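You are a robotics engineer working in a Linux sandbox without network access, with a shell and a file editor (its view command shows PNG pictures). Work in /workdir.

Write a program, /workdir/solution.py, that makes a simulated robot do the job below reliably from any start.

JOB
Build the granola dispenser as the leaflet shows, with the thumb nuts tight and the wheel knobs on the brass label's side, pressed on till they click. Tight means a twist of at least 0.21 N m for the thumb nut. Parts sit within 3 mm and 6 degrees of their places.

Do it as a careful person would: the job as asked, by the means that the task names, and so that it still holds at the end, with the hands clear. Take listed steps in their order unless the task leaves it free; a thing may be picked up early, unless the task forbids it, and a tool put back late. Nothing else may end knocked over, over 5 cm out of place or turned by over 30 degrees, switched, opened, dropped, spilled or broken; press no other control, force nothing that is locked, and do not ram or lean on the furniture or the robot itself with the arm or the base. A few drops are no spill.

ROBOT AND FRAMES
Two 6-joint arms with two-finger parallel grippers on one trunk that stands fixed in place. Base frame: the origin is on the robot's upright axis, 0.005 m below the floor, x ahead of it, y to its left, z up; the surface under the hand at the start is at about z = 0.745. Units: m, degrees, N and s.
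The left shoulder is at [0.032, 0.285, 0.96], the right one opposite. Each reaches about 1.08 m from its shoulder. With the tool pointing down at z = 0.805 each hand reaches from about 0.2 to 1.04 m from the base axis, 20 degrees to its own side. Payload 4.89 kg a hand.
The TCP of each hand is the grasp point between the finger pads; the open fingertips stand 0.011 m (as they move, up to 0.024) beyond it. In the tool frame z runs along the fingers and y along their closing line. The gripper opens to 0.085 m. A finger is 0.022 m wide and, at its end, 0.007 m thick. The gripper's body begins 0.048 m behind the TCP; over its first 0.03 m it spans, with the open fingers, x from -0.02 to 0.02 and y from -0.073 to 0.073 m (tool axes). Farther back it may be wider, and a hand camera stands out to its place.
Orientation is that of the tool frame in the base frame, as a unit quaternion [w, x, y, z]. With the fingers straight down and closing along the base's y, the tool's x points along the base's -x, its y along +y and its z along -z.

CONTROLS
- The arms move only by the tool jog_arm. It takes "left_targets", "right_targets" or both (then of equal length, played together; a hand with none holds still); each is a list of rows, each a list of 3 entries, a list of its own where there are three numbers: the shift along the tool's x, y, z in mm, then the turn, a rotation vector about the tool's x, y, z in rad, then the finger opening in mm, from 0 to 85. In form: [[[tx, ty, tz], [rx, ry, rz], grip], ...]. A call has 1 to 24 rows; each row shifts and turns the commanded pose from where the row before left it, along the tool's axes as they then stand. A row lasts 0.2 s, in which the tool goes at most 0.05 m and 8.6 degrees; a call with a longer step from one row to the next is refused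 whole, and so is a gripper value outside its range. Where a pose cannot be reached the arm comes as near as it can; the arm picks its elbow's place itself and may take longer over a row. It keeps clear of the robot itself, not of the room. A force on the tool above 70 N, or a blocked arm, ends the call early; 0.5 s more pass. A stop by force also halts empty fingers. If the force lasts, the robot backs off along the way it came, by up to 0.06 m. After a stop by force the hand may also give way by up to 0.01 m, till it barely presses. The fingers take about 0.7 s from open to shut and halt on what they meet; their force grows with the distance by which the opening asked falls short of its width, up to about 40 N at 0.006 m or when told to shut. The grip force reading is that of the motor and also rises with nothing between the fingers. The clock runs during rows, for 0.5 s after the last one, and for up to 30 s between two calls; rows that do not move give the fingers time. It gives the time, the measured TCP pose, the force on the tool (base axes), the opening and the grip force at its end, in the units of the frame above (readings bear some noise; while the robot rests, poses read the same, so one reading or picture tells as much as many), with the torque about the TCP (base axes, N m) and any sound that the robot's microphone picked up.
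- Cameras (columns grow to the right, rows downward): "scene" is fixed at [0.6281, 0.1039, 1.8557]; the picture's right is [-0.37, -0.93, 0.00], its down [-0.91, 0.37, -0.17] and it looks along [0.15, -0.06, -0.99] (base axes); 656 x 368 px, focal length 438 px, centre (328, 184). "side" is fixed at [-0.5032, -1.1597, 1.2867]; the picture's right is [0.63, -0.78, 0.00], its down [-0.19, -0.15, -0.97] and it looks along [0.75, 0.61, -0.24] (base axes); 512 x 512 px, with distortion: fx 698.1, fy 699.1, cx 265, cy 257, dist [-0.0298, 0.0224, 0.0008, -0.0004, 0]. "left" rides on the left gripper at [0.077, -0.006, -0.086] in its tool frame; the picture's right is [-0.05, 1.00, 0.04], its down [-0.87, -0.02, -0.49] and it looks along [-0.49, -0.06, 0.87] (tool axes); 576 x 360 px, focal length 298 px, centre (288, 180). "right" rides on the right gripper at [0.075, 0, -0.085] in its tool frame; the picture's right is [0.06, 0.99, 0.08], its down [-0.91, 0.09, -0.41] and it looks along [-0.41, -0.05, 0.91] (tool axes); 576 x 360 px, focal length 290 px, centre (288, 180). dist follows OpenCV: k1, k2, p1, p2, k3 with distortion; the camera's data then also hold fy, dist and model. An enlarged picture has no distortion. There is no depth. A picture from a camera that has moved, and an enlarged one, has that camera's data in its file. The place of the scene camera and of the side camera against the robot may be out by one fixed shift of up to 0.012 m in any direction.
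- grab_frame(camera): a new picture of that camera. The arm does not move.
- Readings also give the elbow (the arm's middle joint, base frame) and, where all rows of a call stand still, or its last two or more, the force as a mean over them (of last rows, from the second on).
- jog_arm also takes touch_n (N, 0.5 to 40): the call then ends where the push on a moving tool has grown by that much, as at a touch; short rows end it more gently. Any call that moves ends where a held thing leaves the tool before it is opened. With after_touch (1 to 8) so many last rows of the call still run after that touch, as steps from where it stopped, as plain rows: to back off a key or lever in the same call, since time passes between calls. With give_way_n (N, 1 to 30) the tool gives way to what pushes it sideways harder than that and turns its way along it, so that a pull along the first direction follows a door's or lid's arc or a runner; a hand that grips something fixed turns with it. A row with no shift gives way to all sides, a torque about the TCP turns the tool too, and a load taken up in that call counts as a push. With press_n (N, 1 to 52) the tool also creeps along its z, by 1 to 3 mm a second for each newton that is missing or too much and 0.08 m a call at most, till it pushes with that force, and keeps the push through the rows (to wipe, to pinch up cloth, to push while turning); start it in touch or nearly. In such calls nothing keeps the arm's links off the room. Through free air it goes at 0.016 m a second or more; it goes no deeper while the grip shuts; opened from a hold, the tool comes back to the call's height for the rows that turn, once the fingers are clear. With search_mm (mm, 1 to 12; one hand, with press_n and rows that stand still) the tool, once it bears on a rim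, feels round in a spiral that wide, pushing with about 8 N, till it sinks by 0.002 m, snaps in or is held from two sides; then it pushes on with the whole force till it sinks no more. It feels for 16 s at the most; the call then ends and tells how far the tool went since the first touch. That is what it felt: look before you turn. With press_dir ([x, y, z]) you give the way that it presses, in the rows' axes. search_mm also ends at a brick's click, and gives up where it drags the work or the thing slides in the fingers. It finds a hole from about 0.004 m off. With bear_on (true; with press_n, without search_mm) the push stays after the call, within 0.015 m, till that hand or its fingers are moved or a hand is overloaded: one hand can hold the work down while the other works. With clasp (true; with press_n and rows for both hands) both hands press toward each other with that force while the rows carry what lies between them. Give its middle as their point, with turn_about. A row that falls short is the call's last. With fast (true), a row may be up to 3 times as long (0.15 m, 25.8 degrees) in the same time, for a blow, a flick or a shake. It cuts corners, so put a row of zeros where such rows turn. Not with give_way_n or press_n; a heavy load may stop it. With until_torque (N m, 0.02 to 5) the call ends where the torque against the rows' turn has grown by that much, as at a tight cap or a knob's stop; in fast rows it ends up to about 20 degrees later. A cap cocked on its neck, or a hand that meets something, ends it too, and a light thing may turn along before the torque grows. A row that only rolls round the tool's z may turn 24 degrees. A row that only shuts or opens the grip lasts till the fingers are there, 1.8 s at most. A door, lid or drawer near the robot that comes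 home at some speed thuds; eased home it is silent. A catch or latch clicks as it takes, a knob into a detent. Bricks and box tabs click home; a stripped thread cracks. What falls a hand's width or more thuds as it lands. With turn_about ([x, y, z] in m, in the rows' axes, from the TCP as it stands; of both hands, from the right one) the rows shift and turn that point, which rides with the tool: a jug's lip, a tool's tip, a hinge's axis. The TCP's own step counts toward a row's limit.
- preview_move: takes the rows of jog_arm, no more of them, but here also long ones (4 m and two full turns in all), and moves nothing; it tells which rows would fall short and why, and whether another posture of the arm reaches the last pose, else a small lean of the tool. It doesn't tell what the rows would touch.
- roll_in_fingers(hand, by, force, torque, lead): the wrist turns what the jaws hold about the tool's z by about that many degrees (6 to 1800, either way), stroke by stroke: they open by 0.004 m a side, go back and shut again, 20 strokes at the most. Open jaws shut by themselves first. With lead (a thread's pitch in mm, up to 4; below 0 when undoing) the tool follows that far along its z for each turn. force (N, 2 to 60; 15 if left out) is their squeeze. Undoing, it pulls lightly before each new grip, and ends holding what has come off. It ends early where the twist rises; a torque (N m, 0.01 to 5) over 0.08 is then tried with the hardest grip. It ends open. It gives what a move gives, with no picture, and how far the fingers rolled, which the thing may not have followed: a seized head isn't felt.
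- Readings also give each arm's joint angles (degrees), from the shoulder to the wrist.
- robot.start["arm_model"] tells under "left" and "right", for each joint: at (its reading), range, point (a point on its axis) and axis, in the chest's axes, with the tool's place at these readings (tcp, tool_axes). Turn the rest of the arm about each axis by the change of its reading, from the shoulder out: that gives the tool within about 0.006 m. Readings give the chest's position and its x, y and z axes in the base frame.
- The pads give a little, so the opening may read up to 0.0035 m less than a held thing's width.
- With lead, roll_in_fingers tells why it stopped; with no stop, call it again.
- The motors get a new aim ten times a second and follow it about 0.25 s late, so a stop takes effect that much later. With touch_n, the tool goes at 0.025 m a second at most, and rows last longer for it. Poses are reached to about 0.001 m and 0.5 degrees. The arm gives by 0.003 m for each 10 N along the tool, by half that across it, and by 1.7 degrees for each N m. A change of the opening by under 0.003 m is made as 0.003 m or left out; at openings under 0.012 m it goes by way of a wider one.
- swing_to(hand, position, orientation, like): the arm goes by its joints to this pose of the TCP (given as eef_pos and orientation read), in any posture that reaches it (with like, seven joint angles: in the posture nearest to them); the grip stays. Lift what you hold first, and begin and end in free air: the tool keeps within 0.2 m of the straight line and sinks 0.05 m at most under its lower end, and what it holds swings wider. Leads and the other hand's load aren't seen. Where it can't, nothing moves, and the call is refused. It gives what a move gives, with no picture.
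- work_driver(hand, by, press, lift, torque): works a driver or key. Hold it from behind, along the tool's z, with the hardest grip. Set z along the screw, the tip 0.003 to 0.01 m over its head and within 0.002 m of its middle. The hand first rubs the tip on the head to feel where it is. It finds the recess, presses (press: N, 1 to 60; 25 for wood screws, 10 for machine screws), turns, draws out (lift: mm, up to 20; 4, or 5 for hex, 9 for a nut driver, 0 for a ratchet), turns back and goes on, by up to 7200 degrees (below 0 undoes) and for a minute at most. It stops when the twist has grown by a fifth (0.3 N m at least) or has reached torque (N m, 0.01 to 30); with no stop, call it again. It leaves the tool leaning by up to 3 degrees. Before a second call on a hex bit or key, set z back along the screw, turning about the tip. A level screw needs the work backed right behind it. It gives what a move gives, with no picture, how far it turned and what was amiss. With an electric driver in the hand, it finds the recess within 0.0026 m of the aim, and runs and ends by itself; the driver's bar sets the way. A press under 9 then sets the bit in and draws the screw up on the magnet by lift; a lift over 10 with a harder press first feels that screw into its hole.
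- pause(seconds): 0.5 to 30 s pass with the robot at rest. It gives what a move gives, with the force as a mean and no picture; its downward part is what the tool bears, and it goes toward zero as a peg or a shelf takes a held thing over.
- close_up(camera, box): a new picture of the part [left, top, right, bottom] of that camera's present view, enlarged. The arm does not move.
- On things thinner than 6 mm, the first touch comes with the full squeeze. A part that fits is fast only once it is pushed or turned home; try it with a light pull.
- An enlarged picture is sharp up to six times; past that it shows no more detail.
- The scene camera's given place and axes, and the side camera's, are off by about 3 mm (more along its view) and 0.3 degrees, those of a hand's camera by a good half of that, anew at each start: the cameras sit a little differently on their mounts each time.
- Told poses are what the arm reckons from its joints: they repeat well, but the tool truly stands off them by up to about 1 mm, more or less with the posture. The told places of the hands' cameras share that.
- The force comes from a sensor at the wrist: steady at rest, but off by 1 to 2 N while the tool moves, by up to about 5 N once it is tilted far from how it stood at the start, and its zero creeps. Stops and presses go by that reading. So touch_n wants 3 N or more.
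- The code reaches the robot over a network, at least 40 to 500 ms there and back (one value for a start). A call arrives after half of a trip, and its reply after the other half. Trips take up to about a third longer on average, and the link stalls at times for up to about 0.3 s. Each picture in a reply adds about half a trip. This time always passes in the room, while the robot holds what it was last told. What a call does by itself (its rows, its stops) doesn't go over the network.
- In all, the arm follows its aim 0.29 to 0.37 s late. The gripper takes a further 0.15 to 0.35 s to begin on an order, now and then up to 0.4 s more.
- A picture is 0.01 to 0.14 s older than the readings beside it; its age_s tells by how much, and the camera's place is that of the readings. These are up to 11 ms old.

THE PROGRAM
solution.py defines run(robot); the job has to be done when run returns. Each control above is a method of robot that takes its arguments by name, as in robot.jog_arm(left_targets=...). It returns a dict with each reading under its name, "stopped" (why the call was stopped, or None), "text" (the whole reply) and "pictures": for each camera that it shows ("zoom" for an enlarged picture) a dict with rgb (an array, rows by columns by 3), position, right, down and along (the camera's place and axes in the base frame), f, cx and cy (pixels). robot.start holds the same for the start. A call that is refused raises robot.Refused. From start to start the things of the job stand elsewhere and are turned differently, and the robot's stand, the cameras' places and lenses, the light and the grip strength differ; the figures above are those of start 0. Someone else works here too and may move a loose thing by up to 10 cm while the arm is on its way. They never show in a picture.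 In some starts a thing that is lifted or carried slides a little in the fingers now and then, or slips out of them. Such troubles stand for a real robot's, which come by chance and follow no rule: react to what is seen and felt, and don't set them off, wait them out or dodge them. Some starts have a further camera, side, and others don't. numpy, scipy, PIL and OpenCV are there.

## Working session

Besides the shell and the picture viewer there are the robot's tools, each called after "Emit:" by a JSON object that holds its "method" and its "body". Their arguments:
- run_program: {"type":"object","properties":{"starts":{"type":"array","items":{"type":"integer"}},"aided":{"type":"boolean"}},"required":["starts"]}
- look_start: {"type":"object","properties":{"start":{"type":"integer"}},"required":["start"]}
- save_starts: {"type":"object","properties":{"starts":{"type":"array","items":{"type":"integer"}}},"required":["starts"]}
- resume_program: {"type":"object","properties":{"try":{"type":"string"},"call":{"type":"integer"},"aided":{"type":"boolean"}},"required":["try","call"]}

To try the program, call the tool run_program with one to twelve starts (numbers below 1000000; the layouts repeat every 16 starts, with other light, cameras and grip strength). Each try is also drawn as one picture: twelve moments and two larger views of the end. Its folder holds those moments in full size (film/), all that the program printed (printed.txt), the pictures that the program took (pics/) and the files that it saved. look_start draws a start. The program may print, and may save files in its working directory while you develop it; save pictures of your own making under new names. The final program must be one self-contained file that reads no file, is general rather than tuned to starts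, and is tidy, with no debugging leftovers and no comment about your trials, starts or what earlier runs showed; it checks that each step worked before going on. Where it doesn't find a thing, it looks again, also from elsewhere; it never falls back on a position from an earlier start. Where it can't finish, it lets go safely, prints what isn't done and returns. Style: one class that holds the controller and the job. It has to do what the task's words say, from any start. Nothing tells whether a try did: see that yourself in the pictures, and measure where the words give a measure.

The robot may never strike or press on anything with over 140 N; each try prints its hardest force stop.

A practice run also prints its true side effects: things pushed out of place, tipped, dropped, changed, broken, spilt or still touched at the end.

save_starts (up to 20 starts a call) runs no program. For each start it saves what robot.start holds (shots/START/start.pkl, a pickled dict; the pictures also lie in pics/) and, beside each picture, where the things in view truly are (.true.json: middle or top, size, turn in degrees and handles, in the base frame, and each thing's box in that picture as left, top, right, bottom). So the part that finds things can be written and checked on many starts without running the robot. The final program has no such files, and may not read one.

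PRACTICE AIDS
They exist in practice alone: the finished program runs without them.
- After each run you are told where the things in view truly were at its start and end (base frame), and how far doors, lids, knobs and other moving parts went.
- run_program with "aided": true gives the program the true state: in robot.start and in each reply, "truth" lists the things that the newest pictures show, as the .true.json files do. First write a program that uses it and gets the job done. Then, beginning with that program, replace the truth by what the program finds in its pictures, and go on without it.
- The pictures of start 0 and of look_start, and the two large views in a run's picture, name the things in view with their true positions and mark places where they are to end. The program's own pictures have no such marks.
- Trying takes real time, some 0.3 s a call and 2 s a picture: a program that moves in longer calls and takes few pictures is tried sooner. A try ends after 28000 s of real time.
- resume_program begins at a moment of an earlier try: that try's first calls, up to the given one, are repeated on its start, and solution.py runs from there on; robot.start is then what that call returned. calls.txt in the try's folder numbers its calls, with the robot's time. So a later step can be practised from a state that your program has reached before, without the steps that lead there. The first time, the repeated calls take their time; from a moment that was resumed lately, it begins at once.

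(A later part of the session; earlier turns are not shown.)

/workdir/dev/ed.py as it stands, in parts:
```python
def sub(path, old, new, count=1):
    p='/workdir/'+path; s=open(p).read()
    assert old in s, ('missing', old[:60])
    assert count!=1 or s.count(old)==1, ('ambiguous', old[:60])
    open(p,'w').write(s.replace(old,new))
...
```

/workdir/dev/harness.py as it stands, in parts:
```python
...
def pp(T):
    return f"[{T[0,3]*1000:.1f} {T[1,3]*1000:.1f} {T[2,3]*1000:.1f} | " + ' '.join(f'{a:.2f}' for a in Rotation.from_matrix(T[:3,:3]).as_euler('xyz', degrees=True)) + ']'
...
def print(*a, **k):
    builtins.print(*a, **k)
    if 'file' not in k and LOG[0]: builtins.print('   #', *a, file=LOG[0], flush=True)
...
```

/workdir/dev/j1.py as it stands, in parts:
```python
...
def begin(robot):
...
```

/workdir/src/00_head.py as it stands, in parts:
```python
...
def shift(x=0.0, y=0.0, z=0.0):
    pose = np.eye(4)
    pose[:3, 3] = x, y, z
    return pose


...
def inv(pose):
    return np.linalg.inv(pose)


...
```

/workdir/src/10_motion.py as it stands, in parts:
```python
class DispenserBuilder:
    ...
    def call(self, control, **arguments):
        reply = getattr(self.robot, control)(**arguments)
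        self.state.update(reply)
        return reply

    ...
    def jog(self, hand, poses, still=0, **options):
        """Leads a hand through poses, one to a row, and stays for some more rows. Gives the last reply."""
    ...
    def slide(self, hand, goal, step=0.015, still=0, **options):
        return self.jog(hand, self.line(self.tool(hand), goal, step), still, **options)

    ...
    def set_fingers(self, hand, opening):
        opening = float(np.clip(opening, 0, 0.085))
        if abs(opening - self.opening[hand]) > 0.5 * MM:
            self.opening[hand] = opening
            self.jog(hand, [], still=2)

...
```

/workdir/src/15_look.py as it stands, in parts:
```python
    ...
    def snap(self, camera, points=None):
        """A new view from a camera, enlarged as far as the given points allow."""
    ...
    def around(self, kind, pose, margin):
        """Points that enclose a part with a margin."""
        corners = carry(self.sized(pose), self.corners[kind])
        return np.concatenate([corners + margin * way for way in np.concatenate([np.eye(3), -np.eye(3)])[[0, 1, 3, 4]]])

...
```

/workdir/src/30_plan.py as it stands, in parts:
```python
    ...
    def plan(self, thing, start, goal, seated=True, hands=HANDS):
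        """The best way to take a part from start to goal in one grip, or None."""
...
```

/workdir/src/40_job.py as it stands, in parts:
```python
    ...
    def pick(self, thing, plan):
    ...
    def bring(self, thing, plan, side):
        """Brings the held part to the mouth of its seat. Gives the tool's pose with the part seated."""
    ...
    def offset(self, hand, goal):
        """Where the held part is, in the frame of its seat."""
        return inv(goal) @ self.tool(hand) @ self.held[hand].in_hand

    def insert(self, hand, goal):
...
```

```bash
cd /workdir; cat src/20_fit.py src/30_plan.py src/40_job.py; cat dev/harness.py dev/j1.py dev/r.py dev/mk.sh dev/ed.py
```

```text
    # -------------------------------------------------------------------------- fitting edges

    @staticmethod
    def pixels(view, local):
        """Columns and rows of points that are given in the camera's frame."""
        return view.f * local[..., :2] / np.maximum(local[..., 2:], 0.01) + view.centre

    @staticmethod
    def sample(image, pixels):
        flat = pixels.reshape(len(pixels), -1, 2).astype(np.float32)
        values = cv2.remap(image, flat, None, cv2.INTER_LINEAR, borderMode=cv2.BORDER_REPLICATE)
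        return values.reshape(pixels.shape[:-1] + image.shape[2:])

    def sized(self, pose):
        """The pose of a drawing, with the size that the parts have at this start."""
        return pose @ np.diag([self.scale, self.scale, self.scale, 1.0])

    def outline(self, view, kind, drawing, screens=()):
        """The edge points of a part (drawing: its sized pose) that a view shows, and their directions."""
        shape = DRAWINGS[kind]
        eye = view.pose[:3, 3]
        local_eye = carry(inv(drawing), eye)
        points, along = map(np.concatenate, zip(self.edges[kind], flanks(shape, local_eye, 1.5 * MM)))
        world = carry(drawing, points)
        where = self.pixels(view, carry(inv(view.pose), world))
        shown = ((where > 3) & (where < np.array(view.image.shape[1::-1]) - 4)).all(1)
        shown &= np.abs((unit(points - local_eye) * along).sum(1)) < 0.97
        shown &= ~hides(shape, points, local_eye)
        for screen, pose in list(screens) + view.screens:
            shown &= ~hides(screen, carry(inv(pose), world), carry(inv(pose), eye))
        return points[shown], along[shown]

    def trace(self, view, to_camera, points, along, reach):
        """Looks to both sides of each edge point, by reach pixels, for an edge in the picture."""
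        where = self.pixels(view, carry(to_camera, points))
        tangent = unit(self.pixels(view, carry(to_camera, points + MM * along)) - where)
        normal = tangent[:, ::-1] * [1, -1]
        steps = np.arange(-np.ceil(reach) - 1.5, np.ceil(reach) + 1.6, 0.5)
        grid = (where[:, None, None] + normal[:, None, None] * steps[:, None, None]
                + tangent[:, None, None] * np.arange(-2, 3)[:, None])
        profile = self.sample(view.image, grid).mean(2)
        slope = np.linalg.norm(profile[:, 2:] - profile[:, :-2], axis=2)
        before, here, after = slope[:, :-2], slope[:, 1:-1], slope[:, 2:]
        contrast = here / (profile[:, 2:-2].mean(2) + 40)
        peak = (here >= before) & (here > after) & (contrast > 0.02)
        offset = steps[2:-2] + 0.25 * (after - before) / np.maximum(2 * here - before - after, 1e-6)
        merit = peak * np.sqrt(contrast) * np.exp(-(steps[2:-2] / reach) ** 2)
        best = np.arange(len(points)), merit.argmax(1)
        weight = peak[best] * contrast[best] / (contrast[best] + 0.05)
        return where + normal * np.where(peak[best], offset[best], 0)[:, None], normal, weight

    def fit(self, views, kind, to_camera, spread, screens=(), reaches=(3.0, 1.5, 0.8, 0.5)):
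        """Finds the numbers x for which the drawing, placed by to_camera(x, view), lies on the views' edges.

        Each number is expected within its spread of zero; reaches are how far (mm) each round looks for edges.
        Gives the numbers, the share of the edge points that were found, and how unsure each number is.
        """
        spread = np.array(spread, float)
        x = np.zeros(len(spread))
        share, doubt = 0.0, spread
        for reach in reaches:
            traced = []
            for view in views:
                placed = to_camera(x * spread, view)
                points, along = self.outline(view, kind, view.pose @ placed, screens)
                if len(points) > 8:
                    span = max(1.5, reach * MM * view.f / np.median(carry(placed, points)[:, 2]))
                    traced.append((view, points, *self.trace(view, placed, points, along, span), np.full(len(points), span)))
            if not traced:
                break
            weight, span = (np.concatenate([row[i] for row in traced]) for i in (4, 5))

            def misses(values):
                return np.concatenate([((self.pixels(view, carry(to_camera(values * spread, view), points)) - found) * normal).sum(1)
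                                       for view, points, found, normal, _, _ in traced])

            miss = misses(x)
            slopes = np.stack([(misses(x + 1e-3 * step) - miss) / 1e-3 for step in np.eye(len(x))], 1)
            for _ in range(6):
                trust = 0.25 * weight / (1 + (4 * miss / span) ** 2) ** 2
                normal_matrix = slopes.T @ (slopes * trust[:, None]) + np.eye(len(x))
                step = np.linalg.solve(normal_matrix, -slopes.T @ (trust * miss) - x)
                x, miss = x + step, miss + slopes @ step
            share = np.mean((weight > 0) & (np.abs(miss) < np.maximum(1.0, span / 2)))
            doubt = np.sqrt(np.diag(np.linalg.inv(normal_matrix))) * spread
        return x * spread, share, doubt

    # ------------------------------------------------------------------------------- planning

    def holds(self, kind):
        """The ways to hold a part, each with the tool's pose in the part's frame."""
        tilts = sorted({sign * tilt for tilt in TILTS for sign in (-1, 1)}, key=abs)
        for (spin, width, middle, lowest, cost), flip, tilt in itertools.product(GRIPS[kind], (0, 180), tilts):
            if flip and not any(middle[:2]):
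                continue
            width, middle, lowest = (np.multiply(value, self.scale * MM) for value in (width, middle, lowest))
            pose = turn("z", spin + flip) @ turn("y", tilt) @ DOWN
            pad = carry(pose, np.array([(x, 0, fingertip(width) - z) for x in np.linspace(-0.011, 0.011, 23)
                                        for z in np.linspace(0, 0.037, 38)]))
            pose[2, 3] = lowest - pad[:, 2].min()
            pose[:2, 3] = middle[:2] - pad[np.abs(pad[:, 2] + pose[2, 3] - middle[2]) < 2 * MM, :2].mean(0)
            yield SimpleNamespace(pose=pose, width=width, tilt=tilt, cost=cost, middle=middle)

    @staticmethod
    def twins(kind, pose, seated=False):
        """The poses in which a part is as good as in the given one."""
        if kind == "wheel":
            return [pose @ turn("y", angle) for angle in (range(-60, 61, 10) if seated else [0])]
        if kind == "knob" and seated:
            return [pose, pose @ turn("z", 180)]
        return [pose @ turn("z", angle) for angle in range(0, 360, 15 if kind in ("nut", "knob") else 180)]

    def effort(self, hand, pose, opening, things):
        """What it costs to come in to a pose along the tool's axis; infinite where it can't be done."""
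        way = []
        for back in (0, 0.035, 0.09):
            way.append(arm_joints(hand, pose @ shift(z=-back)))
            if way[-1] is None or abs(way[-1][5]) > 160:
                return np.inf
        least = 0.1
        for joints in way:
            least = min(least, self.room(hand, joints, opening, things))
            if least < 1.0 * MM:
                return np.inf
        elbow = min(joints[2] for joints in way)
        return (max(0, 6 - least / MM) * 0.6 + max(0, 30 - elbow) * 0.12 + abs(way[0][5]) / 300
                + (angle_between(pose[:3, 2], -UP) / 45) ** 2)

    def easiest(self, hand, thing, poses, hold, slack):
        """Of some poses of a part, the one in which a hand takes or leaves it best, and the cost."""
        best = (np.inf, None)
        for pose in poses:
            things = self.standing(thing) + [SimpleNamespace(kind=thing.kind, pose=pose)]
            cost = self.effort(hand, pose @ hold.pose, min(hold.width + slack, 0.085), things)
            if cost < best[0]:
                best = (cost, pose)
        return best

    def plan(self, thing, start, goal, seated=True, hands=HANDS):
        """The best way to take a part from start to goal in one grip, or None."""
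        best = None
        for hand, hold in itertools.product(hands, self.holds(thing.kind)):
            if seated and (hold.cost >= 6 or thing.kind == "nut" and hold.tilt):
                continue
            cost, first = self.easiest(hand, thing, self.twins(thing.kind, start), hold, 0.014)
            cost += hold.cost
            if cost < (best.cost if best else np.inf):
                more, last = self.easiest(hand, thing, self.twins(thing.kind, goal, seated), hold, 0.012)
                cost += 2 * more
                if cost < (best.cost if best else np.inf):
                    best = SimpleNamespace(hand=hand, hold=hold, start=first, goal=last, cost=cost)
        return best

    # ------------------------------------------------------------------------------- handling

    def part(self, kind, side=0):
        """The part of that kind that has its place on one side (-1 or 1) of the dispenser."""
        return next(thing for thing in self.things if thing.kind == kind and thing.placed and thing.side in (0, side))

    def seat(self, kind, side):
        """The pose that a part is to end in, from the present pose of the part that bears it."""
        bearer, height, _ = SEATS[kind]
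        along = {"dish": BAY, "chute": BAY, "nut": POST}.get(kind, 0) * side
        pose = self.part(bearer, side).pose
        if kind == "knob":
            level = shift(*pose[:3, 3]) @ turn("z", heading(pose[:3, 1]) - 90)
            return level @ self.at(y=-31) @ AXLE
        return pose @ self.at(along, 0, height)

    def screens(self, thing):
        """What may hide a thing from a camera: the things near it and those in the hands."""
        near = [(one.kind, one.pose) for one in self.standing(thing) if gap(one.pose, thing.pose)[0] < 0.3]
        near += [(one.kind, self.tool(hand) @ one.in_hand) for hand, one in self.held.items()
                 if one is not None and one is not thing]
        return [(DRAWINGS[kind], self.sized(pose)) for kind, pose in near]

    def look_at(self, hand, thing, reach, swing):
        view = self.snap(hand, self.around(thing.kind, thing.pose, reach + 0.004))
        return self.locate(view, thing.kind, thing.pose, reach, swing, self.screens(thing))

    def look_in_hand(self, hand):
        """Measures how the held part sits in the fingers."""
        thing = self.held[hand]
        view = self.snap(hand, self.around(thing.kind, self.tool(hand) @ thing.in_hand, 0.012))
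        pose = view.tool @ thing.in_hand
        frame = view.tool @ shift(*carry(thing.in_hand, thing.hold.middle))
        poses = [frame @ turn("y", angle) @ inv(frame) @ pose for angle in sorted(range(-12, 13, 2), key=abs)]
        rough, _ = self.search(view, thing.kind, poses, self.grid(frame[:3, 0], frame[:3, 2], 0.01))
        pose, share = self.refine([view], thing.kind, rough, (3, 0.4, 3, 0.7, 3, 0.7), frame=frame)
        note('in hand change', pp(inv(frame) @ pose @ inv(thing.in_hand) @ inv(view.tool) @ frame))
        thing.in_hand = inv(view.tool) @ pose
        return share

    def pick(self, thing, plan):
        hand, hold = plan.hand, plan.hold
        thing.pose = plan.start
        self.opening[hand] = min(hold.width + 0.014, 0.085)
        self.travel(hand, thing.pose @ hold.pose @ shift(z=-0.09))
        thing.pose, share = self.look_at(hand, thing, 0.02, 8)
        grasp = thing.pose @ hold.pose
        self.slide(hand, grasp @ shift(z=-0.04))
        self.slide(hand, grasp, 0.005, touch_n=5)
        self.settle(hand, grasp, within=0.8 * MM)
        self.set_fingers(hand, 0)
        note('width', self.width(hand), hold.width)
        thing.in_hand, thing.hold = inv(hold.pose), hold
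        self.held[hand] = thing

    def find_dispenser(self, hand):
        frame = [thing for thing in self.things if thing.placed and thing.kind in ("base", "bridge")][-1]
        pose, share = self.look_at(hand, frame, 0.01, 2)
        change = pose @ inv(frame.pose)
        note('dispenser moved', pp(inv(frame.pose) @ pose))
        for thing in self.things:
            if thing.placed:
                thing.pose = change @ thing.pose

    def bring(self, thing, plan, side):
        """Brings the held part to the mouth of its seat. Gives the tool's pose with the part seated."""
        hand, depth = plan.hand, SEATS[thing.kind][2] * self.scale * MM
        twist = inv(self.seat(thing.kind, side)) @ plan.goal
        over = plan.goal @ shift(z=depth + 0.03) @ inv(thing.in_hand)
        aside = -unit(over[:3, 0] * [1, 1, 0])
        tries = (shift(*(way * aside + up * UP)) @ over for way in (0.06, 0.03, 0) for up in (0, 0.02))
        self.travel(hand, next((pose for pose in tries if self.free(hand, pose, 0.012)), over))
        self.find_dispenser(hand)
        bearer = self.part(SEATS[thing.kind][0], side)
        if bearer.kind not in ("base", "bridge"):
            pose, share = self.look_at(hand, bearer, 0.004, 3)
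            note('bearer moved', pp(inv(bearer.pose) @ pose))
            bearer.pose = pose
        self.look_in_hand(hand)
        goal = self.seat(thing.kind, side) @ twist
        self.slide(hand, goal @ shift(z=depth + 0.03) @ inv(thing.in_hand))
        self.settle(hand, goal @ shift(z=depth + 0.003) @ inv(thing.in_hand), carry(self.sized(thing.in_hand), self.corners[thing.kind]), 0.6 * MM)
        return goal

    def offset(self, hand, goal):
        """Where the held part is, in the frame of its seat."""
        return inv(goal) @ self.tool(hand) @ self.held[hand].in_hand

    def insert(self, hand, goal):
        thing = self.held[hand]
        note('at mouth', pp(self.offset(hand, goal)))
        self.slide(hand, goal @ shift(z=-0.003) @ inv(thing.in_hand), 0.0025, touch_n=4)
        note('after descent', pp(self.offset(hand, goal)))
        way = (-self.tool(hand)[:3, :3].T @ goal[:3, 2]).tolist()
        if self.offset(hand, goal)[2, 3] > 1.5 * MM:
            self.jog(hand, [], still=3, press_n=10, press_dir=way, search_mm=3)
            note('after search', pp(self.offset(hand, goal)))
        self.jog(hand, [], still=6, press_n=8, press_dir=way)
        note('after press', pp(self.offset(hand, goal)))

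    def release(self, hand):
        thing = self.held[hand]
        thing.pose = self.tool(hand) @ thing.in_hand
        self.set_fingers(hand, thing.hold.width + 0.012)
        self.held[hand] = None
        self.slide(hand, self.tool(hand) @ shift(z=-0.08), 0.01, still=1)



# ---- development harness ----
import pickle, time, base64, zlib, os
np.set_printoptions(precision=2, suppress=True, linewidth=170)
KINDS = {'granola dispenser base':'base','bridge plate':'bridge','crumb dish':'dish','thumb nut':'nut','granola chute':'chute','portion wheel':'wheel','wheel knob':'knob','granola hopper':'hopper','hopper lid':'lid'}
STD = ('time_s','eef_pos','orientation','ft_force','moment','gripper_width','grasp_force','joint angles','elbow','chest ','joints allow','mean force','times; it has')
class Proxy:
    def __init__(s, robot, n0=0):
        s.r = robot; s.start = robot.start; s.Refused = robot.Refused; s.n = n0; s.log = open('log.txt', 'w'); s.rec = []; s.truth = None
    def __getattr__(s, name):
        def f(**kw):
            s.n += 1
            try: r = getattr(s.r, name)(**kw)
            except s.Refused as e:
                print(s.n, name, 'REFUSED', e, file=s.log, flush=True); raise
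            if r.get('pictures') and r.get('truth'): s.truth = r['truth']
            hs = [h for h in HANDS if h + '_targets' in kw or kw.get('hand') == h]
            d = {k: (len(v) if k.endswith('targets') else (np.round(v, 2).tolist() if isinstance(v, (list, float)) else v)) for k, v in kw.items()}
            extra = ' | '.join(l for l in r['text'].split('\n') if not any(k in l for k in STD))
            print(s.n, name, d, r.get('time_s', ''), *[f"{h[0]} {r[h+'_eef_pos']} F{r[h+'_ft_force']} M{r[h+'_moment']} w{r[h+'_gripper_width']} g{r[h+'_grasp_force']}" for h in hs if h + '_eef_pos' in r], extra, file=s.log, flush=True)
            return r
        return f
def pp(T):
    return f"[{T[0,3]*1000:.1f} {T[1,3]*1000:.1f} {T[2,3]*1000:.1f} | " + ' '.join(f'{a:.2f}' for a in Rotation.from_matrix(T[:3,:3]).as_euler('xyz', degrees=True)) + ']'
import builtins, warnings
warnings.filterwarnings('ignore')
LOG = [None]
def print(*a, **k):
    builtins.print(*a, **k)
    if 'file' not in k and LOG[0]: builtins.print('   #', *a, file=LOG[0], flush=True)
def note(*a):
    if LOG[0]: builtins.print('   #', *a, file=LOG[0], flush=True)
class Dev(DispenserBuilder):
    def __init__(self, robot, state=None):
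        if state:
            self.__dict__.update(pickle.loads(zlib.decompress(base64.b64decode(state))))
            for l in self.lenses.values(): l['rgb'] = np.zeros(l['rgb'])
            self.robot = Proxy(robot, self.ncall)
            self.edges = {kind: creases(shape, 1.6 * MM) for kind, shape in DRAWINGS.items()}
            self.corners = {kind: creases(shape, 7 * MM)[0] for kind, shape in BODIES.items()}
            LOG[0] = self.robot.log
        else:
            p = Proxy(robot); LOG[0] = p.log
            super().__init__(p)
        self.nfit = 0
    def checkpoint(self, tag):
        d = {k: v for k, v in self.__dict__.items() if k not in ('robot', 'edges', 'corners')}
        d['state'] = {k: v for k, v in self.state.items() if k not in ('pictures', 'truth')}
        d['lenses'] = {c: dict(l, rgb=l['rgb'].shape) for c, l in self.lenses.items()}
        d['ncall'] = self.robot.n
        open(f'ck_{self.robot.n:04d}.txt', 'wb').write(base64.b64encode(zlib.compress(pickle.dumps(d))))
        note('checkpoint', self.robot.n, tag)
    def snap(self, camera, points=None):
        v = super().snap(camera, points); v.n = self.robot.n; return v
    def fit(self, views, kind, to_camera, spread, screens=(), reaches=(3.0, 1.5, 0.8, 0.5)):
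        x, share, doubt = super().fit(views, kind, to_camera, spread, screens, reaches)
        for v in views:
            T = to_camera(x, v); im = np.clip(v.image[:, :, ::-1], 0, 255).astype(np.uint8).copy()
            p, a = self.outline(v, kind, v.pose @ T, screens)
            for u in self.pixels(v, carry(T, p))[::2]: cv2.circle(im, tuple((u * 16).astype(int).tolist()), 8, (255, 0, 255), -1, cv2.LINE_AA, 4)
            cv2.putText(im, f'{kind} {share:.2f}', (3, 28), 0, 0.5, (0, 255, 255), 1)
            self.nfit += 1
            cv2.imwrite(f'f_{v.n:04d}_{self.nfit:03d}_{kind}.jpg', im)
        note('fit', kind, [v.n for v in views], 'share %.2f' % share, pp(views[0].pose @ to_camera(x, views[0])), 'x', x[:6] * 1000, 'doubt', doubt[:6] * 1000)
        return x, share, doubt
    def from_truth(self, truth):
        self.things = []
        base = [t for t in truth if 'base' in t['name']][0]
        self.table = base['foot_top_z'][0]; self.scale = base['size'][0] / 0.294
        for t in truth:
            k = KINDS[t['name']]
            P = shift(*t['centre'][:2], self.table) @ turn('z', t['yaw']) @ self.at(0, 8.8 if k == 'wheel' else 0, RESTING[k])
            self.things.append(SimpleNamespace(kind=k, pose=P, placed=k == 'base', in_hand=None))
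def step(d, kind, side, finish=True):
    goal = d.seat(kind, side); t0=time.time()
    plans = [(d.plan(t, t.pose, goal), t) for t in d.things if t.kind == kind and not t.placed]
    plan, thing = min([p for p in plans if p[0]], key=lambda p: p[0].cost)
    print(kind, side, plan.hand, 'tilt', plan.hold.tilt, 'w', round(plan.hold.width, 3), 'cost', round(plan.cost, 2), 'plan s', round(time.time()-t0,1))
    d.park(d.other(plan.hand))
    d.pick(thing, plan)
    g = d.bring(thing, plan, side)
    d.cur = (plan.hand, g, side); d.checkpoint(f'{kind} {side} at mouth')
    if finish:
        d.insert(plan.hand, g); done(d)
def done(d):
    hand, g, side = d.cur; thing = d.held[hand]
    d.release(hand)
    thing.placed, thing.side = True, side
    thing.pose = d.seat(thing.kind, side)
    pose, share = d.look_at(hand, thing, 0.005, 4)
    print('  result', pp(inv(thing.pose) @ pose), round(share, 2)); thing.pose = pose
    d.checkpoint(f'{thing.kind} {side} done')
def begin(robot):
    d = Dev(robot, STATE)
    if STATE: return d
    for h in HANDS: d.park(h)
    r = d.call('grab_frame', camera='scene'); d.from_truth(r['truth'])
    for t in d.things: t.side = 0
    print(len(d.things), 'true', d.scale, d.table)
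    br = [t for t in d.things if t.kind == 'bridge'][0]; res = []
    for h in HANDS:
        res.append(d.measure(h, br)); d.park(h)
    print(res); d.scale, d.table = np.mean(res, 0)
    d.checkpoint('calibrated')
    return d
def run(robot):
    d = begin(robot)
    step(d,'dish',-1);step(d,'dish',1);step(d,'bridge',0);step(d,'nut',-1,False)
#!/bin/bash
# usage: mk.sh script.py [checkpoint]
cd /workdir; cat src/*.py dev/harness.py > solution.py
if [ -n "$2" ]; then echo "STATE='$(cat $2)'" >> solution.py; else echo "STATE=None" >> solution.py; fi
cat $1 >> solution.py; python3 -m py_compile solution.py
def sub(path, old, new, count=1):
    p='/workdir/'+path; s=open(p).read()
    assert old in s, ('missing', old[:60])
    assert count!=1 or s.count(old)==1, ('ambiguous', old[:60])
    open(p,'w').write(s.replace(old,new))
def between(path, a, b, new):
    p='/workdir/'+path; s=open(p).read()
    i=s.index(a); j=s.index(b,i+1) if b else len(s)
    open(p,'w').write(s[:i]+new+s[j:])
```

```bash
cd /workdir; ls runs/011_start11; tail -22 runs/011_start11/log.txt | cut -c1-420
```

```text
calls.txt
ck_0028.txt
f_0008_001_pads.jpg
f_0009_002_bridge.jpg
f_0009_003_bridge.jpg
f_0011_004_bridge.jpg
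f_0013_005_bridge.jpg
f_0021_006_pads.jpg
f_0022_007_bridge.jpg
f_0022_008_bridge.jpg
f_0024_009_bridge.jpg
f_0026_010_bridge.jpg
f_0030_011_dish.jpg
film
film.png
log.txt
pics
printed.txt
solution.py
   # fit pads [21] share 0.87 [635.9 174.7 1012.4 | -179.85 -3.70 -134.00] x [-0.46 -1.42  0.33  0.05  0.05  0.15] doubt [0.13 0.14 0.12 0.99 0.98 0.95]
22 close_up {'camera': 'right', 'box': [147, 29, 414, 195]}  
23 jog_arm {'right_targets': 8} 59.5 r [0.6585, 0.2022, 0.8764] F[-0.4, -0.3, 0.0] M[0.05, -0.08, 0.03] w0.0853 g0.0 
24 close_up {'camera': 'right', 'box': [51, 0, 481, 268]}  
25 jog_arm {'right_targets': 9} 62.7 r [0.6073, 0.1464, 0.8842] F[-0.8, -1.4, -0.5] M[0.2, -0.16, 0.06] w0.0853 g0.0 
26 close_up {'camera': 'right', 'box': [49, 0, 461, 257]}  
   # fit bridge [22] share 0.65 [649.8 192.2 729.7 | -0.00 -0.00 108.30] x [-0.24 -0.63 -0.33 -0.03 -0.02 -3.84] doubt [0.13 0.13 0.42 0.86 0.87 1.27]
   # fit bridge [22, 24, 26] share 0.91 [649.0 192.5 729.8 | -0.01 0.01 108.78] x [ 0.51  0.61  0.02 -0.08  0.22  8.34] doubt [0.1  0.07 0.17 0.97 0.88 0.59]
27 jog_arm {'right_targets': 24} 69.4 r [0.6445, -0.5207, 1.0367] F[-0.5, -0.5, 0.0] M[0.08, -0.07, 0.03] w0.0853 g0.2 
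28 jog_arm {'right_targets': 24} 75.1 r [0.2698, -0.74, 1.0804] F[-0.2, -0.5, 0.0] M[0.11, -0.04, 0.03] w0.0853 g0.2 
   # [(np.float64(0.9883570313053935), np.float64(0.7300760416728808)), (np.float64(0.9915733339714846), np.float64(0.7297643206932365))]
   # checkpoint 28 calibrated
   # dish -1 left tilt 10 w 0.057 cost 1.2 plan s 0.4
29 jog_arm {'left_targets': 24} 81.6 l [0.6666, 0.5446, 0.8476] F[0.6, -0.7, 0.5] M[0.11, 0.08, -0.01] w0.0712 g0.1 
30 close_up {'camera': 'left', 'box': [161, 83, 436, 254]}  
   # fit dish [30] share 0.72 [662.6 526.5 730.0 | -0.00 0.00 79.38] x [-0.43 -0.5  -0.97 -0.04 -0.    6.61] doubt [0.09 0.14 0.36 0.87 0.87 3.26]
31 jog_arm {'left_targets': 4} 83.8 l [0.664, 0.535, 0.7958] F[0.3, -0.6, 0.8] M[0.11, 0.04, -0.02] w0.0712 g0.2 
32 jog_arm {'left_targets': 9, 'touch_n': 5} 86.5 l [0.6634, 0.5291, 0.7555] F[0.3, -0.3, 0.7] M[0.06, 0.03, -0.01] w0.0712 g0.2 
33 jog_arm {'left_targets': 3} 88.1 l [0.6634, 0.5292, 0.7555] F[0.3, -0.4, 0.6] M[0.08, 0.04, 0.0] w0.0712 g0.0 
34 jog_arm {'left_targets': 2} 90.6 l [0.6634, 0.5292, 0.7556] F[0.3, -0.2, 0.7] M[0.07, 0.03, 0.0] w0.0573 g44.9 
   # width 0.0573 0.057417980593029466
35 jog_arm {'left_targets': 24} 92.4 l [0.663, 0.5291, 0.859] F[0.1, -0.8, 0.1] M[0.14, -0.02, -0.01] w0.038 g1.3 stopped in row 5 (left hand): the held thing left the tool; the commanded pose is now the measured one
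```

```bash
cd /workdir; ls runs/011_start11/film; cat runs/011_start11/printed.txt | head -30; tail -3 runs/011_start11/calls.txt | cut -c1-1500
```

```text
00_0s.png
01_6s.png
02_15s.png
03_21s.png
04_27s.png
05_38s.png
06_53s.png
07_60s.png
08_69s.png
09_75s.png
10_88s.png
11_93s.png
16 true 0.9897959183673469 0.731
[(np.float64(0.9883570313053935), np.float64(0.7300760416728808)), (np.float64(0.9915733339714846), np.float64(0.7297643206932365))]
dish -1 left tilt 10 w 0.057 cost 1.2 plan s 0.4
Traceback (most recent call last):
  File "solution.py", line 1000, in run
    step(d,'dish',-1);step(d,'dish',1);step(d,'bridge',0);step(d,'nut',-1,False)
    ~~~~^^^^^^^^^^^^^
  File "solution.py", line 973, in step
    g = d.bring(thing, plan, side)
  File "solution.py", line 855, in bring
    self.travel(hand, next((pose for pose in tries if self.free(hand, pose, 0.012)), over))
    ~~~~~~~~~~~^^^^^^^^^^^^^^^^^^^^^^^^^^^^^^^^^^^^^^^^^^^^^^^^^^^^^^^^^^^^^^^^^^^^^^^^^^^^
  File "solution.py", line 480, in travel
    raise RuntimeError(f"the {hand} arm didn't arrive: {reply['stopped']}")
RuntimeError: the left arm didn't arrive: stopped in row 5 (left hand): the held thing left the tool; the commanded pose is now the measured one
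33 88.1 s jog_arm
34 90.6 s jog_arm
35 92.4 s jog_arm
```

View /workdir/runs/011_start11/f_0030_011_dish.jpg

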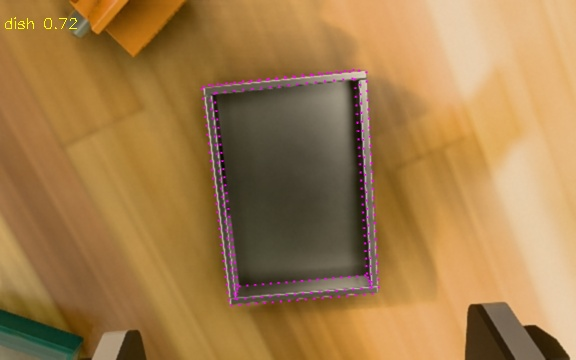

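```bash
cd /workdir; python3 - <<'E'
import sys; sys.path.insert(0,'dev')
from ed import *
sub('dev/j1.py',"""    d.pick(thing, plan)
    g = d.bring(thing, plan, side)
""","""    for k in range(3):
        try:
            d.pick(thing, plan)
            g = d.bring(thing, plan, side); break
        except RuntimeError as e:
            print('  !!', e)
            if 'left the tool' not in str(e): raise
            d.held[plan.hand] = None; d.set_fingers(plan.hand, 0.07)
""")
E
cat dev/j1.py dev/r.py > dev/t.py; dev/mk.sh dev/t.py runs/011_start11/ck_0028.txt
```

```text
(no output)
```

Emit:
{"method": "resume_program", "body": {"try": "011_start11", "call": 28, "aided": true}}

```text
start 11: the program ran to its end; ended at 280 s after 96 calls; force stops 0; side effects: gd nut0 is still touched; picture: runs/012_start11/film.png
truly, at the start (base frame, m): granola dispenser base middle [0.818, 0.09, 0.783], turned -92.0 degrees; bridge plate middle [0.649, 0.192, 0.736], turned 109.0 degrees; crumb dish middle [0.663, 0.527, 0.739], turned 79.0 degrees; granola chute middle [0.958, 0.205, 0.768], turned -53.0 degrees; portion wheel middle [0.69, 0.435, 0.749], turned -61.0 degrees; granola hopper middle [0.805, 0.576, 0.789], turned 53.0 degrees; hopper lid middle [0.805, -0.27, 0.744], turned -165.0 degrees; crumb dish middle [0.803, -0.13, 0.739], turned -133.0 degrees; granola chute middle [1.024, 0.025, 0.768], turned 176.0 degrees; portion wheel middle [0.853, 0.377, 0.749], turned 33.0 degrees; granola hopper middle [0.976, -0.274, 0.789], turned -142.0 degrees; hopper lid middle [0.971, 0.12, 0.744], turned -154.0 degrees; thumb nut middle [0.738, 0.275, 0.738], turned -145.0 degrees; wheel knob middle [0.569, 0.445, 0.742], turned 137.0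 degrees; thumb nut middle [0.861, -0.32, 0.738], turned 89.0 degrees; wheel knob middle [0.696, -0.269, 0.742], turned -81.0 degrees
truly, at the end (base frame, m): granola dispenser base middle [0.816, 0.089, 0.783], turned -91.0 degrees; bridge plate middle [0.817, 0.089, 0.819], turned 89.0 degrees; crumb dish middle [0.817, 0.14, 0.754], turned -91.0 degrees; granola chute middle [0.958, 0.205, 0.768], turned -53.0 degrees; portion wheel middle [0.69, 0.435, 0.749], turned -61.0 degrees; granola hopper middle [0.805, 0.576, 0.789], turned 53.0 degrees; hopper lid middle [0.805, -0.27, 0.744], turned -165.0 degrees; crumb dish middle [0.815, 0.039, 0.754], turned 88.0 degrees; granola chute middle [1.024, 0.025, 0.768], turned 176.0 degrees; portion wheel middle [0.853, 0.377, 0.749], turned 33.0 degrees; granola hopper middle [0.976, -0.274, 0.789], turned -142.0 degrees; hopper lid middle [0.971, 0.12, 0.744], turned -154.0 degrees; thumb nut middle [0.82, 0.213, 0.848], turned -158.0 degrees; wheel knob middle [0.569, 0.445, 0.742], turned 137.0 degrees; thumb nut middle [0.861, -0.32, 0.738], turned 89.0 degrees; wheel knob middle [0.696, -0.269, 0.742], turned -81.0 degrees
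dish -1 left tilt 10 w 0.057 cost 1.2 plan s 0.3
  !! the left arm didn't arrive: stopped in row 5 (left hand): the held thing left the tool; the commanded pose is now the measured one
  result [1.2 -3.6 -0.2 | -0.00 -0.00 0.66] 0.85
dish 1 left tilt 30 w 0.057 cost 5.37 plan s 0.1
  result [0.2 0.4 -0.3 | -0.00 -0.00 -0.36] 0.87
bridge 0 left tilt 0 w 0.057 cost 1.08 plan s 0.2
  result [0.2 0.9 1.0 | 0.00 -0.00 -0.01] 0.95
nut -1 left tilt 0 w 0.03 cost 1.92 plan s 0.2
```

```bash
cd /workdir; cut -c1-330 runs/012_start11/log.txt | sed -n 9,75p
```

```text
   # width 0.0573 0.057417980593029466
35 jog_arm {'left_targets': 24} 92.2 l [0.6612, 0.5283, 0.8589] F[0.4, -0.5, 0.3] M[0.09, 0.03, -0.01] w0.0415 g1.5 stopped in row 5 (left hand): the held thing left the tool; the commanded pose is now the measured one
   #   !! the left arm didn't arrive: stopped in row 5 (left hand): the held thing left the tool; the commanded pose is now the measured one
36 jog_arm {'left_targets': 2} 94.3 l [0.6611, 0.5282, 0.859] F[0.3, -0.5, 0.2] M[0.09, 0.04, -0.02] w0.0705 g0.1 
37 jog_arm {'left_targets': 8} 96.8 l [0.6666, 0.5446, 0.8457] F[0.5, -0.6, 0.8] M[0.1, 0.06, 0.0] w0.0705 g0.0 
38 close_up {'camera': 'left', 'box': [159, 83, 436, 256]}  
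   # fit dish [38] share 0.75 [662.9 525.2 729.9 | -0.00 0.00 81.55] x [-0.14 -0.37 -1.07 -0.05 -0.01  6.35] doubt [0.09 0.13 0.36 0.87 0.87 3.05]
39 jog_arm {'left_targets': 4} 99.1 l [0.6644, 0.5344, 0.7958] F[0.1, -0.7, 0.2] M[0.09, 0.02, 0.01] w0.0705 g0.0 
40 jog_arm {'left_targets': 9, 'touch_n': 5} 101.8 l [0.6629, 0.5274, 0.7557] F[0.0, -0.3, 0.5] M[0.05, 0.0, 0.01] w0.0705 g0.0 
41 jog_arm {'left_targets': 3} 103.3 l [0.6632, 0.5285, 0.756] F[0.3, -0.6, 0.6] M[0.1, 0.04, 0.0] w0.0705 g0.1 
42 jog_arm {'left_targets': 2} 104.6 l [0.6637, 0.5269, 0.7562] F[0.4, -0.6, 0.1] M[0.08, 0.05, 0.0] w0.0705 g0.0 
43 jog_arm {'left_targets': 2} 105.9 l [0.6629, 0.5273, 0.7561] F[0.1, -0.6, 0.1] M[0.1, 0.0, 0.0] w0.0705 g0.0 
44 jog_arm {'left_targets': 2} 108.4 l [0.6629, 0.5275, 0.7562] F[0.4, -0.6, 0.4] M[0.1, 0.05, -0.02] w0.0573 g44.4 
   # width 0.0573 0.057417980593029466
45 jog_arm {'left_targets': 24} 114.2 l [0.8186, 0.2378, 0.9191] F[0.1, 0.5, -0.7] M[-0.06, 0.0, -0.01] w0.0573 g44.5 
46 jog_arm {'left_targets': 14} 117.9 l [0.8184, 0.0786, 0.8019] F[-0.4, 0.0, -1.1] M[0.02, -0.08, -0.02] w0.0573 g44.4 
47 jog_arm {'left_targets': 3} 119.4 l [0.818, 0.0777, 0.8034] F[0.0, 0.1, -1.1] M[0.01, -0.03, -0.02] w0.0573 g44.5 
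48 grab_frame {'camera': 'left'}  taken
   # fit base [48] share 0.79 [817.9 90.2 730.7 | -0.00 0.00 -92.21] x [-0.08  0.19 -0.33  0.01  0.01 -3.59] doubt [0.18 0.15 0.24 0.86 0.87 2.68]
   # dispenser moved [-0.2 -0.1 -0.3 | -0.00 0.00 -0.21]
49 close_up {'camera': 'left', 'box': [119, 127, 484, 355]}  
   # fit dish [49] share 0.86 [818.2 79.6 776.0 | -0.41 -0.73 -91.89] x [ -0.66   0.05   1.16   7.67 -14.71  -0.05] doubt [0.13 0.07 0.2  5.76 4.36 2.49]
   # in hand change [-0.7 0.1 1.2 | 0.44 -0.84 -0.01]
50 jog_arm {'left_targets': 5} 122.6 l [0.8188, 0.1385, 0.8042] F[-0.1, -0.4, -0.9] M[0.07, -0.04, -0.03] w0.0573 g44.4 
51 jog_arm {'left_targets': 4} 124.3 l [0.8201, 0.1388, 0.7779] F[-0.4, -0.1, -1.1] M[0.04, -0.08, -0.02] w0.0573 g45.2 
52 jog_arm {'left_targets': 2} 125.6 l [0.8201, 0.1388, 0.778] F[-0.4, 0.1, -1.2] M[0.01, -0.08, -0.01] w0.0573 g44.8 
53 jog_arm {'left_targets': 2} 126.9 l [0.8196, 0.1377, 0.7779] F[-0.3, -0.3, -1.2] M[0.07, -0.08, -0.01] w0.0573 g44.6 
54 jog_arm {'left_targets': 2} 128.2 l [0.8196, 0.1377, 0.7777] F[0.0, -0.1, -1.3] M[0.03, -0.04, -0.01] w0.0573 g45.0 
55 jog_arm {'left_targets': 2} 129.5 l [0.8193, 0.1393, 0.7776] F[-0.4, -0.3, -1.3] M[0.06, -0.07, -0.02] w0.0573 g44.8 
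56 jog_arm {'left_targets': 2} 130.8 l [0.8196, 0.1389, 0.778] F[-0.3, -0.1, -1.3] M[0.04, -0.07, -0.02] w0.0573 g43.8 
   # checkpoint 56 dish -1 at mouth
   # at mouth [-0.5 0.0 6.2 | 0.06 0.12 -0.20]
57 jog_arm {'left_targets': 4, 'touch_n': 4} 132.5 l [0.8195, 0.1376, 0.7746] F[-0.3, 0.1, -1.4] M[0.01, -0.05, -0.02] w0.0573 g44.5 stopped in row 4 (left hand): the force on the tool changed by as much as was asked; the commanded pose now lies on the row's line, as far along as the tool got
   # after descent [0.8 -0.0 2.8 | 0.06 0.12 -0.20]
58 jog_arm {'left_targets': 3, 'press_n': 10, 'press_dir': [-0.19, -0.01, 0.98], 'search_mm': 3} 148.2 l [0.8159, 0.1372, 0.7718] F[0.5, 0.3, 0.2] M[-0.02, -0.01, -0.01] w0.0573 g44.5 the left tool went since the first touch: [-0.0037, -0.0003, -0.0004] | stopped in row 3 (left hand): it sank and bears again, or is held from two
   # after search [0.9 -3.6 0.0 | 0.14 0.93 0.69]
59 jog_arm {'left_targets': 6, 'press_n': 8, 'press_dir': [-0.19, -0.01, 0.98]} 150.3 l [0.8163, 0.1371, 0.7716] F[-0.4, 0.5, 7.9] M[0.23, 0.27, 0.02] w0.0573 g44.3 
   # after press [1.0 -3.3 -0.2 | -0.11 1.02 0.63]
60 jog_arm {'left_targets': 2} 152.8 l [0.8161, 0.1371, 0.7716] F[0.2, 0.3, -0.3] M[-0.02, 0.02, 0.0] w0.0693 g0.0 
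61 jog_arm {'left_targets': 9} 155.5 l [0.8148, 0.1205, 0.8455] F[-0.1, 0.3, -1.1] M[-0.02, -0.03, -0.02] w0.0693 g0.0 
62 close_up {'camera': 'left', 'box': [188, 103, 420, 248]}  
   # fit dish [62] share 0.85 [816.2 139.6 744.3 | -0.00 0.00 -91.55] x [ 0.54 -1.05 -0.2  -0.01  0.01 11.5 ] doubt [0.05 0.08 0.22 0.87 0.87 1.97]
   #   result [1.2 -3.6 -0.2 | -0.00 -0.00 0.66] 0.85
   # checkpoint 62 dish -1 done
   # dish 1 left tilt 30 w 0.057 cost 5.37 plan s 0.1
63 jog_arm {'left_targets': 17} 160.5 l [0.769, -0.1659, 0.8359] F[-0.1, 0.2, -1.4] M[0.05, -0.09, -0.04] w0.072 g0.0 
64 close_up {'camera': 'left', 'box': [176, 101, 431, 260]}  
   # fit dish [64] share 0.75 [802.1 -130.1 730.2 | 0.00 -0.00 -133.38] x [ 0.53 -0.06 -0.81 -0.02  0.01 -6.6 ] doubt [0.12 0.13 0.42 0.87 0.87 3.45]
65 jog_arm {'left_targets': 4} 162.9 l [0.7862, -0.1477, 0.7923] F[-0.5, 0.6, -1.6] M[0.0, -0.16, -0.08] w0.072 g0.0 
66 jog_arm {'left_targets': 8, 'touch_n': 5} 165.4 l [0.7985, -0.1333, 0.7574] F[-0.5, 0.5, -1.1] M[0.0, -0.13, -0.07] w0.072 g0.1 
67 jog_arm {'left_targets': 3} 166.9 l [0.7985, -0.1333, 0.7577] F[-0.9, 0.7, -1.1] M[-0.02, -0.17, -0.11] w0.072 g0.1 
68 jog_arm {'left_targets': 2} 169.4 l [0.7986, -0.1337, 0.7584] F[-1.2, 1.9, 2.8] M[-0.12, -0.17, -0.1] w0.0573 g43.9 
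   # width 0.0573 0.057417980593029466
69 jog_arm {'left_targets': 24} 175.3 l [0.803, 0.0001, 0.934] F[-0.1, -0.7, -1.0] M[0.11, -0.05, 0.0] w0.0573 g44.1 
70 jog_arm {'left_targets': 24} 181.0 l [0.8195, 0.104, 0.8229] F[1.3, -1.6, 0.4] M[0.27, 0.16, -0.07] w0.0573 g44.7 
71 jog_arm {'left_targets': 3} 182.5 l [0.8184, 0.1047, 0.8251] F[1.4, -1.3, 0.0] M[0.21, 0.18, -0.1] w0.0573 g44.8 
72 grab_frame {'camera': 'left'}  taken
   # fit base [72] share 0.87 [815.8 89.5 730.0 | 0.00 0.01 -91.55] x [  0.68  -0.66  -0.66   0.1   -0.03 -10.31] doubt [0.23 0.33 0.38 0.87 0.86 2.39]
   # dispenser moved [0.7 -2.1 -0.7 | 0.00 0.01 0.66]
73 close_up {'camera': 'left', 'box': [134, 138, 488, 360]}  
   # fit dish [73] share 0.96 [818.4 99.5 795.7 | 0.38 -0.96 87.72] x [-0.58 -0.18  0.56 -3.57 13.42  1.32] doubt [0.12 0.07 0.16 5.33 6.99 4.07]
   # in hand change [-0.6 -0.2 2.0 | -0.20 -1.23 0.08]
74 jog_arm {'left_targets': 5} 185.8 l [0.8149, 0.0436, 0.8061] F[1.3, -1.3, -0.2] M[0.22, 0.17, -0.07] w0.0573 g44.0 
75 jog_arm {'left_targets': 4} 187.4 l [0.8142, 0.0452, 0.7787] F[1.1, -1.6, 0.5] M[0.28, 0.14, -0.06] w0.0573 g44.4 
76 jog_arm {'left_targets': 2} 188.8 l [0.8141, 0.0443, 0.7784] F[1.2, -1.6, 0.2] M[0.25, 0.15, -0.07] w0.0573 g44.6 
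77 jog_arm {'left_targets': 2} 190.1 l [0.814, 0.0443, 0.7796] F[1.5, -1.5, 0.0] M[0.22, 0.19, -0.11] w0.0573 g44.9 
78 jog_arm {'left_targets': 2} 191.4 l [0.8153, 0.0448, 0.7792] F[1.2, -1.5, 0.0] M[0.23, 0.15, -0.06] w0.0573 g44.6 
```

```bash
cd /workdir; cut -c1-300 runs/012_start11/log.txt | sed -n '78,200p' | grep -v "'left_targets': 2}" | sed 's/left_targets/L/; s/doubt.*//'
```

```text
   # checkpoint 80 dish 1 at mouth
   # at mouth [-0.2 0.4 5.7 | 0.42 0.04 0.29]
81 jog_arm {'L': 4, 'touch_n': 4} 195.7 l [0.8143, 0.0448, 0.7745] F[1.2, -2.4, 1.0] M[0.26, 0.17, -0.06] w0.0573 g44.5 stopped in row 4 (left hand): the force on the tool changed by as much as was asked; the commanded pose now lies on the row's line, as far along as the tool got
   # after descent [0.4 0.1 1.5 | 0.01 0.11 -0.27]
82 jog_arm {'L': 6, 'press_n': 8, 'press_dir': [-0.52, 0.0, 0.85]} 197.8 l [0.8147, 0.0446, 0.7735] F[-0.1, -2.3, 6.2] M[0.45, 0.3, 0.01] w0.0573 g44.3 
   # after press [0.3 -0.2 0.4 | 0.21 -0.05 -0.16]
84 jog_arm {'L': 10} 202.8 l [0.815, 0.0866, 0.8393] F[1.4, -1.6, 0.6] M[0.25, 0.16, -0.1] w0.07 g0.1 
85 close_up {'camera': 'left', 'box': [187, 112, 416, 255]}  
   # fit dish [85] share 0.87 [814.8 38.9 743.6 | 0.00 0.01 -91.90] x [ 0.37 -0.19 -0.27 -0.01  0.   -6.23] 
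   #   result [0.2 0.4 -0.3 | -0.00 -0.00 -0.36] 0.87
   # checkpoint 85 dish 1 done
   # bridge 0 left tilt 0 w 0.057 cost 1.08 plan s 0.2
86 jog_arm {'L': 24} 209.4 l [0.6574, 0.1859, 0.8981] F[0.1, -0.7, -0.8] M[0.11, 0.01, 0.01] w0.07 g0.1 
87 jog_arm {'L': 6} 211.5 l [0.6499, 0.1919, 0.8393] F[-0.1, -0.5, 0.1] M[0.08, -0.02, 0.01] w0.07 g0.1 
88 jog_arm {'L': 3} 213.0 l [0.6483, 0.1926, 0.8418] F[0.3, -0.3, -0.3] M[0.06, 0.04, 0.0] w0.07 g0.1 
89 grab_frame {'camera': 'left'}  taken
   # fit bridge [89] share 0.92 [648.2 191.3 729.7 | 0.00 -0.01 -71.51] x [ 0.6   0.2  -0.02  0.06  0.02 -4.99] 
90 jog_arm {'L': 4} 215.6 l [0.6482, 0.1909, 0.7911] F[-0.2, -1.0, -0.2] M[0.15, -0.02, 0.01] w0.07 g0.0 
91 jog_arm {'L': 8, 'touch_n': 5} 218.1 l [0.6481, 0.1912, 0.7514] F[-0.2, -0.2, 0.0] M[0.03, -0.04, 0.0] w0.07 g0.1 
92 jog_arm {'L': 3} 219.6 l [0.6483, 0.1912, 0.7514] F[-0.2, -0.3, -0.2] M[0.06, -0.05, 0.0] w0.07 g0.1 
   # width 0.0573 0.057417980593029466
94 jog_arm {'L': 19} 226.6 l [0.8139, 0.0282, 0.8862] F[-0.2, -0.5, -3.4] M[0.08, -0.05, 0.01] w0.0573 g44.4 
95 close_up {'camera': 'left', 'box': [27, 0, 523, 309]}  
   # fit base [95] share 0.91 [815.1 88.2 730.0 | 0.00 0.01 -91.50] x [-0.66  0.02 -0.06  0.01 -0.02  0.76] 
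   # dispenser moved [1.4 -0.6 -0.1 | 0.00 0.00 0.04]
96 grab_frame {'camera': 'left'}  taken
   # fit bridge [96] share 0.95 [813.9 28.7 865.2 | 0.07 0.46 -91.84] x [ 0.44 -0.07 -0.05 -0.93  3.85  4.41] 
   # in hand change [0.4 -0.1 -0.1 | -0.05 0.22 0.25]
97 jog_arm {'L': 4} 229.7 l [0.8151, 0.088, 0.8873] F[0.0, -0.3, -3.8] M[0.06, -0.03, -0.02] w0.0573 g44.3 
98 jog_arm {'L': 4} 231.4 l [0.8149, 0.0877, 0.8599] F[-0.2, 0.1, -2.9] M[0.0, -0.04, 0.01] w0.0573 g44.3 
   # checkpoint 103 bridge 0 at mouth
   # at mouth [0.1 0.1 27.6 | 0.14 -0.35 -0.37]
104 jog_arm {'L': 13, 'touch_n': 4} 239.8 l [0.815, 0.0879, 0.8531] F[-0.2, 0.0, -3.4] M[0.06, -0.03, 0.0] w0.0573 g44.5 stopped in row 5 (left hand): the force on the tool changed by as much as was asked; the commanded pose now lies on the row's line, as far along as the tool got
   # after descent [-0.1 -0.2 20.6 | 0.06 -0.11 -0.21]
105 jog_arm {'L': 3, 'press_n': 10, 'press_dir': [0.01, -0.0, 1.0], 'search_mm': 3} 244.6 l [0.8164, 0.088, 0.834] F[-0.6, -0.2, -1.8] M[0.15, -0.07, 0.05] w0.0573 g44.9 the left tool went since the first touch: [0.0012, 0.0001, -0.0099] | stopped in row 3 (left hand): it sank and bears a
   # after search [-0.3 1.0 1.5 | -0.43 0.04 -0.21]
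106 jog_arm {'L': 6, 'press_n': 8, 'press_dir': [0.01, -0.0, 1.0]} 246.8 l [0.8165, 0.088, 0.834] F[-1.7, 0.7, 4.5] M[0.02, 0.04, 0.0] w0.0573 g44.1 
   # after press [-0.3 1.2 1.5 | -0.35 0.13 -0.21]
108 jog_arm {'L': 10} 251.8 l [0.8174, 0.0882, 0.9103] F[-0.2, -0.4, -0.2] M[0.06, -0.04, 0.0] w0.07 g0.0 
109 grab_frame {'camera': 'left'}  taken
   # fit bridge [109] share 0.95 [816.0 88.0 812.1 | 0.00 0.00 -91.51] x [-0.54 -0.17  0.99 -0.07 -0.   -0.11] 
   #   result [0.2 0.9 1.0 | 0.00 -0.00 -0.01] 0.95
   # checkpoint 109 bridge 0 done
   # nut -1 left tilt 0 w 0.03 cost 1.92 plan s 0.2
110 jog_arm {'L': 19} 257.8 l [0.7375, 0.275, 0.8485] F[-0.1, -0.1, -0.1] M[0.02, -0.03, 0.01] w0.044 g0.1 
111 close_up {'camera': 'left', 'box': [221, 121, 378, 219]}  
   # fit nut [111] share 0.94 [737.2 274.0 730.9 | -0.00 0.00 5.00] x [ 0.56  0.42 -0.14 -0.    0.    0.  ] 
112 jog_arm {'L': 4} 260.0 l [0.7372, 0.2739, 0.7987] F[-0.2, -0.6, 0.4] M[0.09, -0.05, 0.0] w0.044 g0.0 
113 jog_arm {'L': 9, 'touch_n': 5} 262.7 l [0.7371, 0.2733, 0.758] F[-0.5, -0.3, 0.5] M[0.06, -0.09, 0.0] w0.044 g0.0 
114 jog_arm {'L': 3} 264.2 l [0.7374, 0.2741, 0.7577] F[-0.5, -0.6, 0.2] M[0.1, -0.09, -0.01] w0.044 g0.0 
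   # width 0.0295 0.02969895547915317
116 jog_arm {'L': 15} 269.8 l [0.8786, 0.211, 0.8953] F[0.0, -0.4, -0.2] M[0.05, -0.02, 0.0] w0.0293 g45.1 
117 close_up {'camera': 'left', 'box': [0, 0, 346, 216]}  
   # fit bridge [117] share 0.93 [815.9 88.1 812.7 | 0.00 0.00 -91.54] x [-0.04  0.12  0.58 -0.02 -0.03 -0.52] 
   # dispenser moved [-0.1 -0.0 0.6 | 0.00 -0.00 -0.03]
118 close_up {'camera': 'left', 'box': [219, 187, 395, 297]}  
   # fit nut [118] share 0.97 [878.3 210.6 867.1 | 0.10 -0.04 -1.64] x [ -1.6   -0.07   1.79   2.42 -33.61  -0.15] 
   # in hand change [-0.2 -0.1 0.4 | 0.14 0.07 -0.01]
119 jog_arm {'L': 4} 272.6 l [0.8192, 0.2125, 0.8951] F[0.7, -0.1, -0.3] M[0.03, 0.09, -0.01] w0.0293 g45.4 
120 jog_arm {'L': 4} 274.3 l [0.8185, 0.2128, 0.8688] F[-0.1, -0.5, -0.4] M[0.09, -0.02, 0.01] w0.0293 g44.7 
   # checkpoint 124 nut -1 at mouth
```

```bash
cd /workdir; cat > dev/r.py <<'E'
def run(robot):
    d = begin(robot)
    hand,g,side = d.cur; thing = d.held[hand]
    print('mouth', pp(d.offset(hand,g)))
    d.slide(hand, g @ shift(z=-0.003) @ inv(thing.in_hand), 0.0025, touch_n=4)
    print('touch', pp(d.offset(hand,g)))
    d.jog(hand, [], still=5, press_n=5)
    print('press', pp(d.offset(hand,g)))
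    d.snap(hand, d.around('nut', g, 0.03))
    for k in range(6):
        r = d.call('roll_in_fingers', hand=hand, by=1080, lead=1.5, torque=0.3)
        print(pp(d.offset(hand,g)), r['stopped'], r['time_s'])
        d.snap(hand, d.around('nut', g, 0.03))
        print([t for t in d.robot.truth if 'nut' in t['name']])
        if r['stopped']: print(r['text']); break
E
cat dev/j1.py dev/r.py > dev/t.py; dev/mk.sh dev/t.py runs/012_start11/ck_0124.txt
```

```text
(no output)
```

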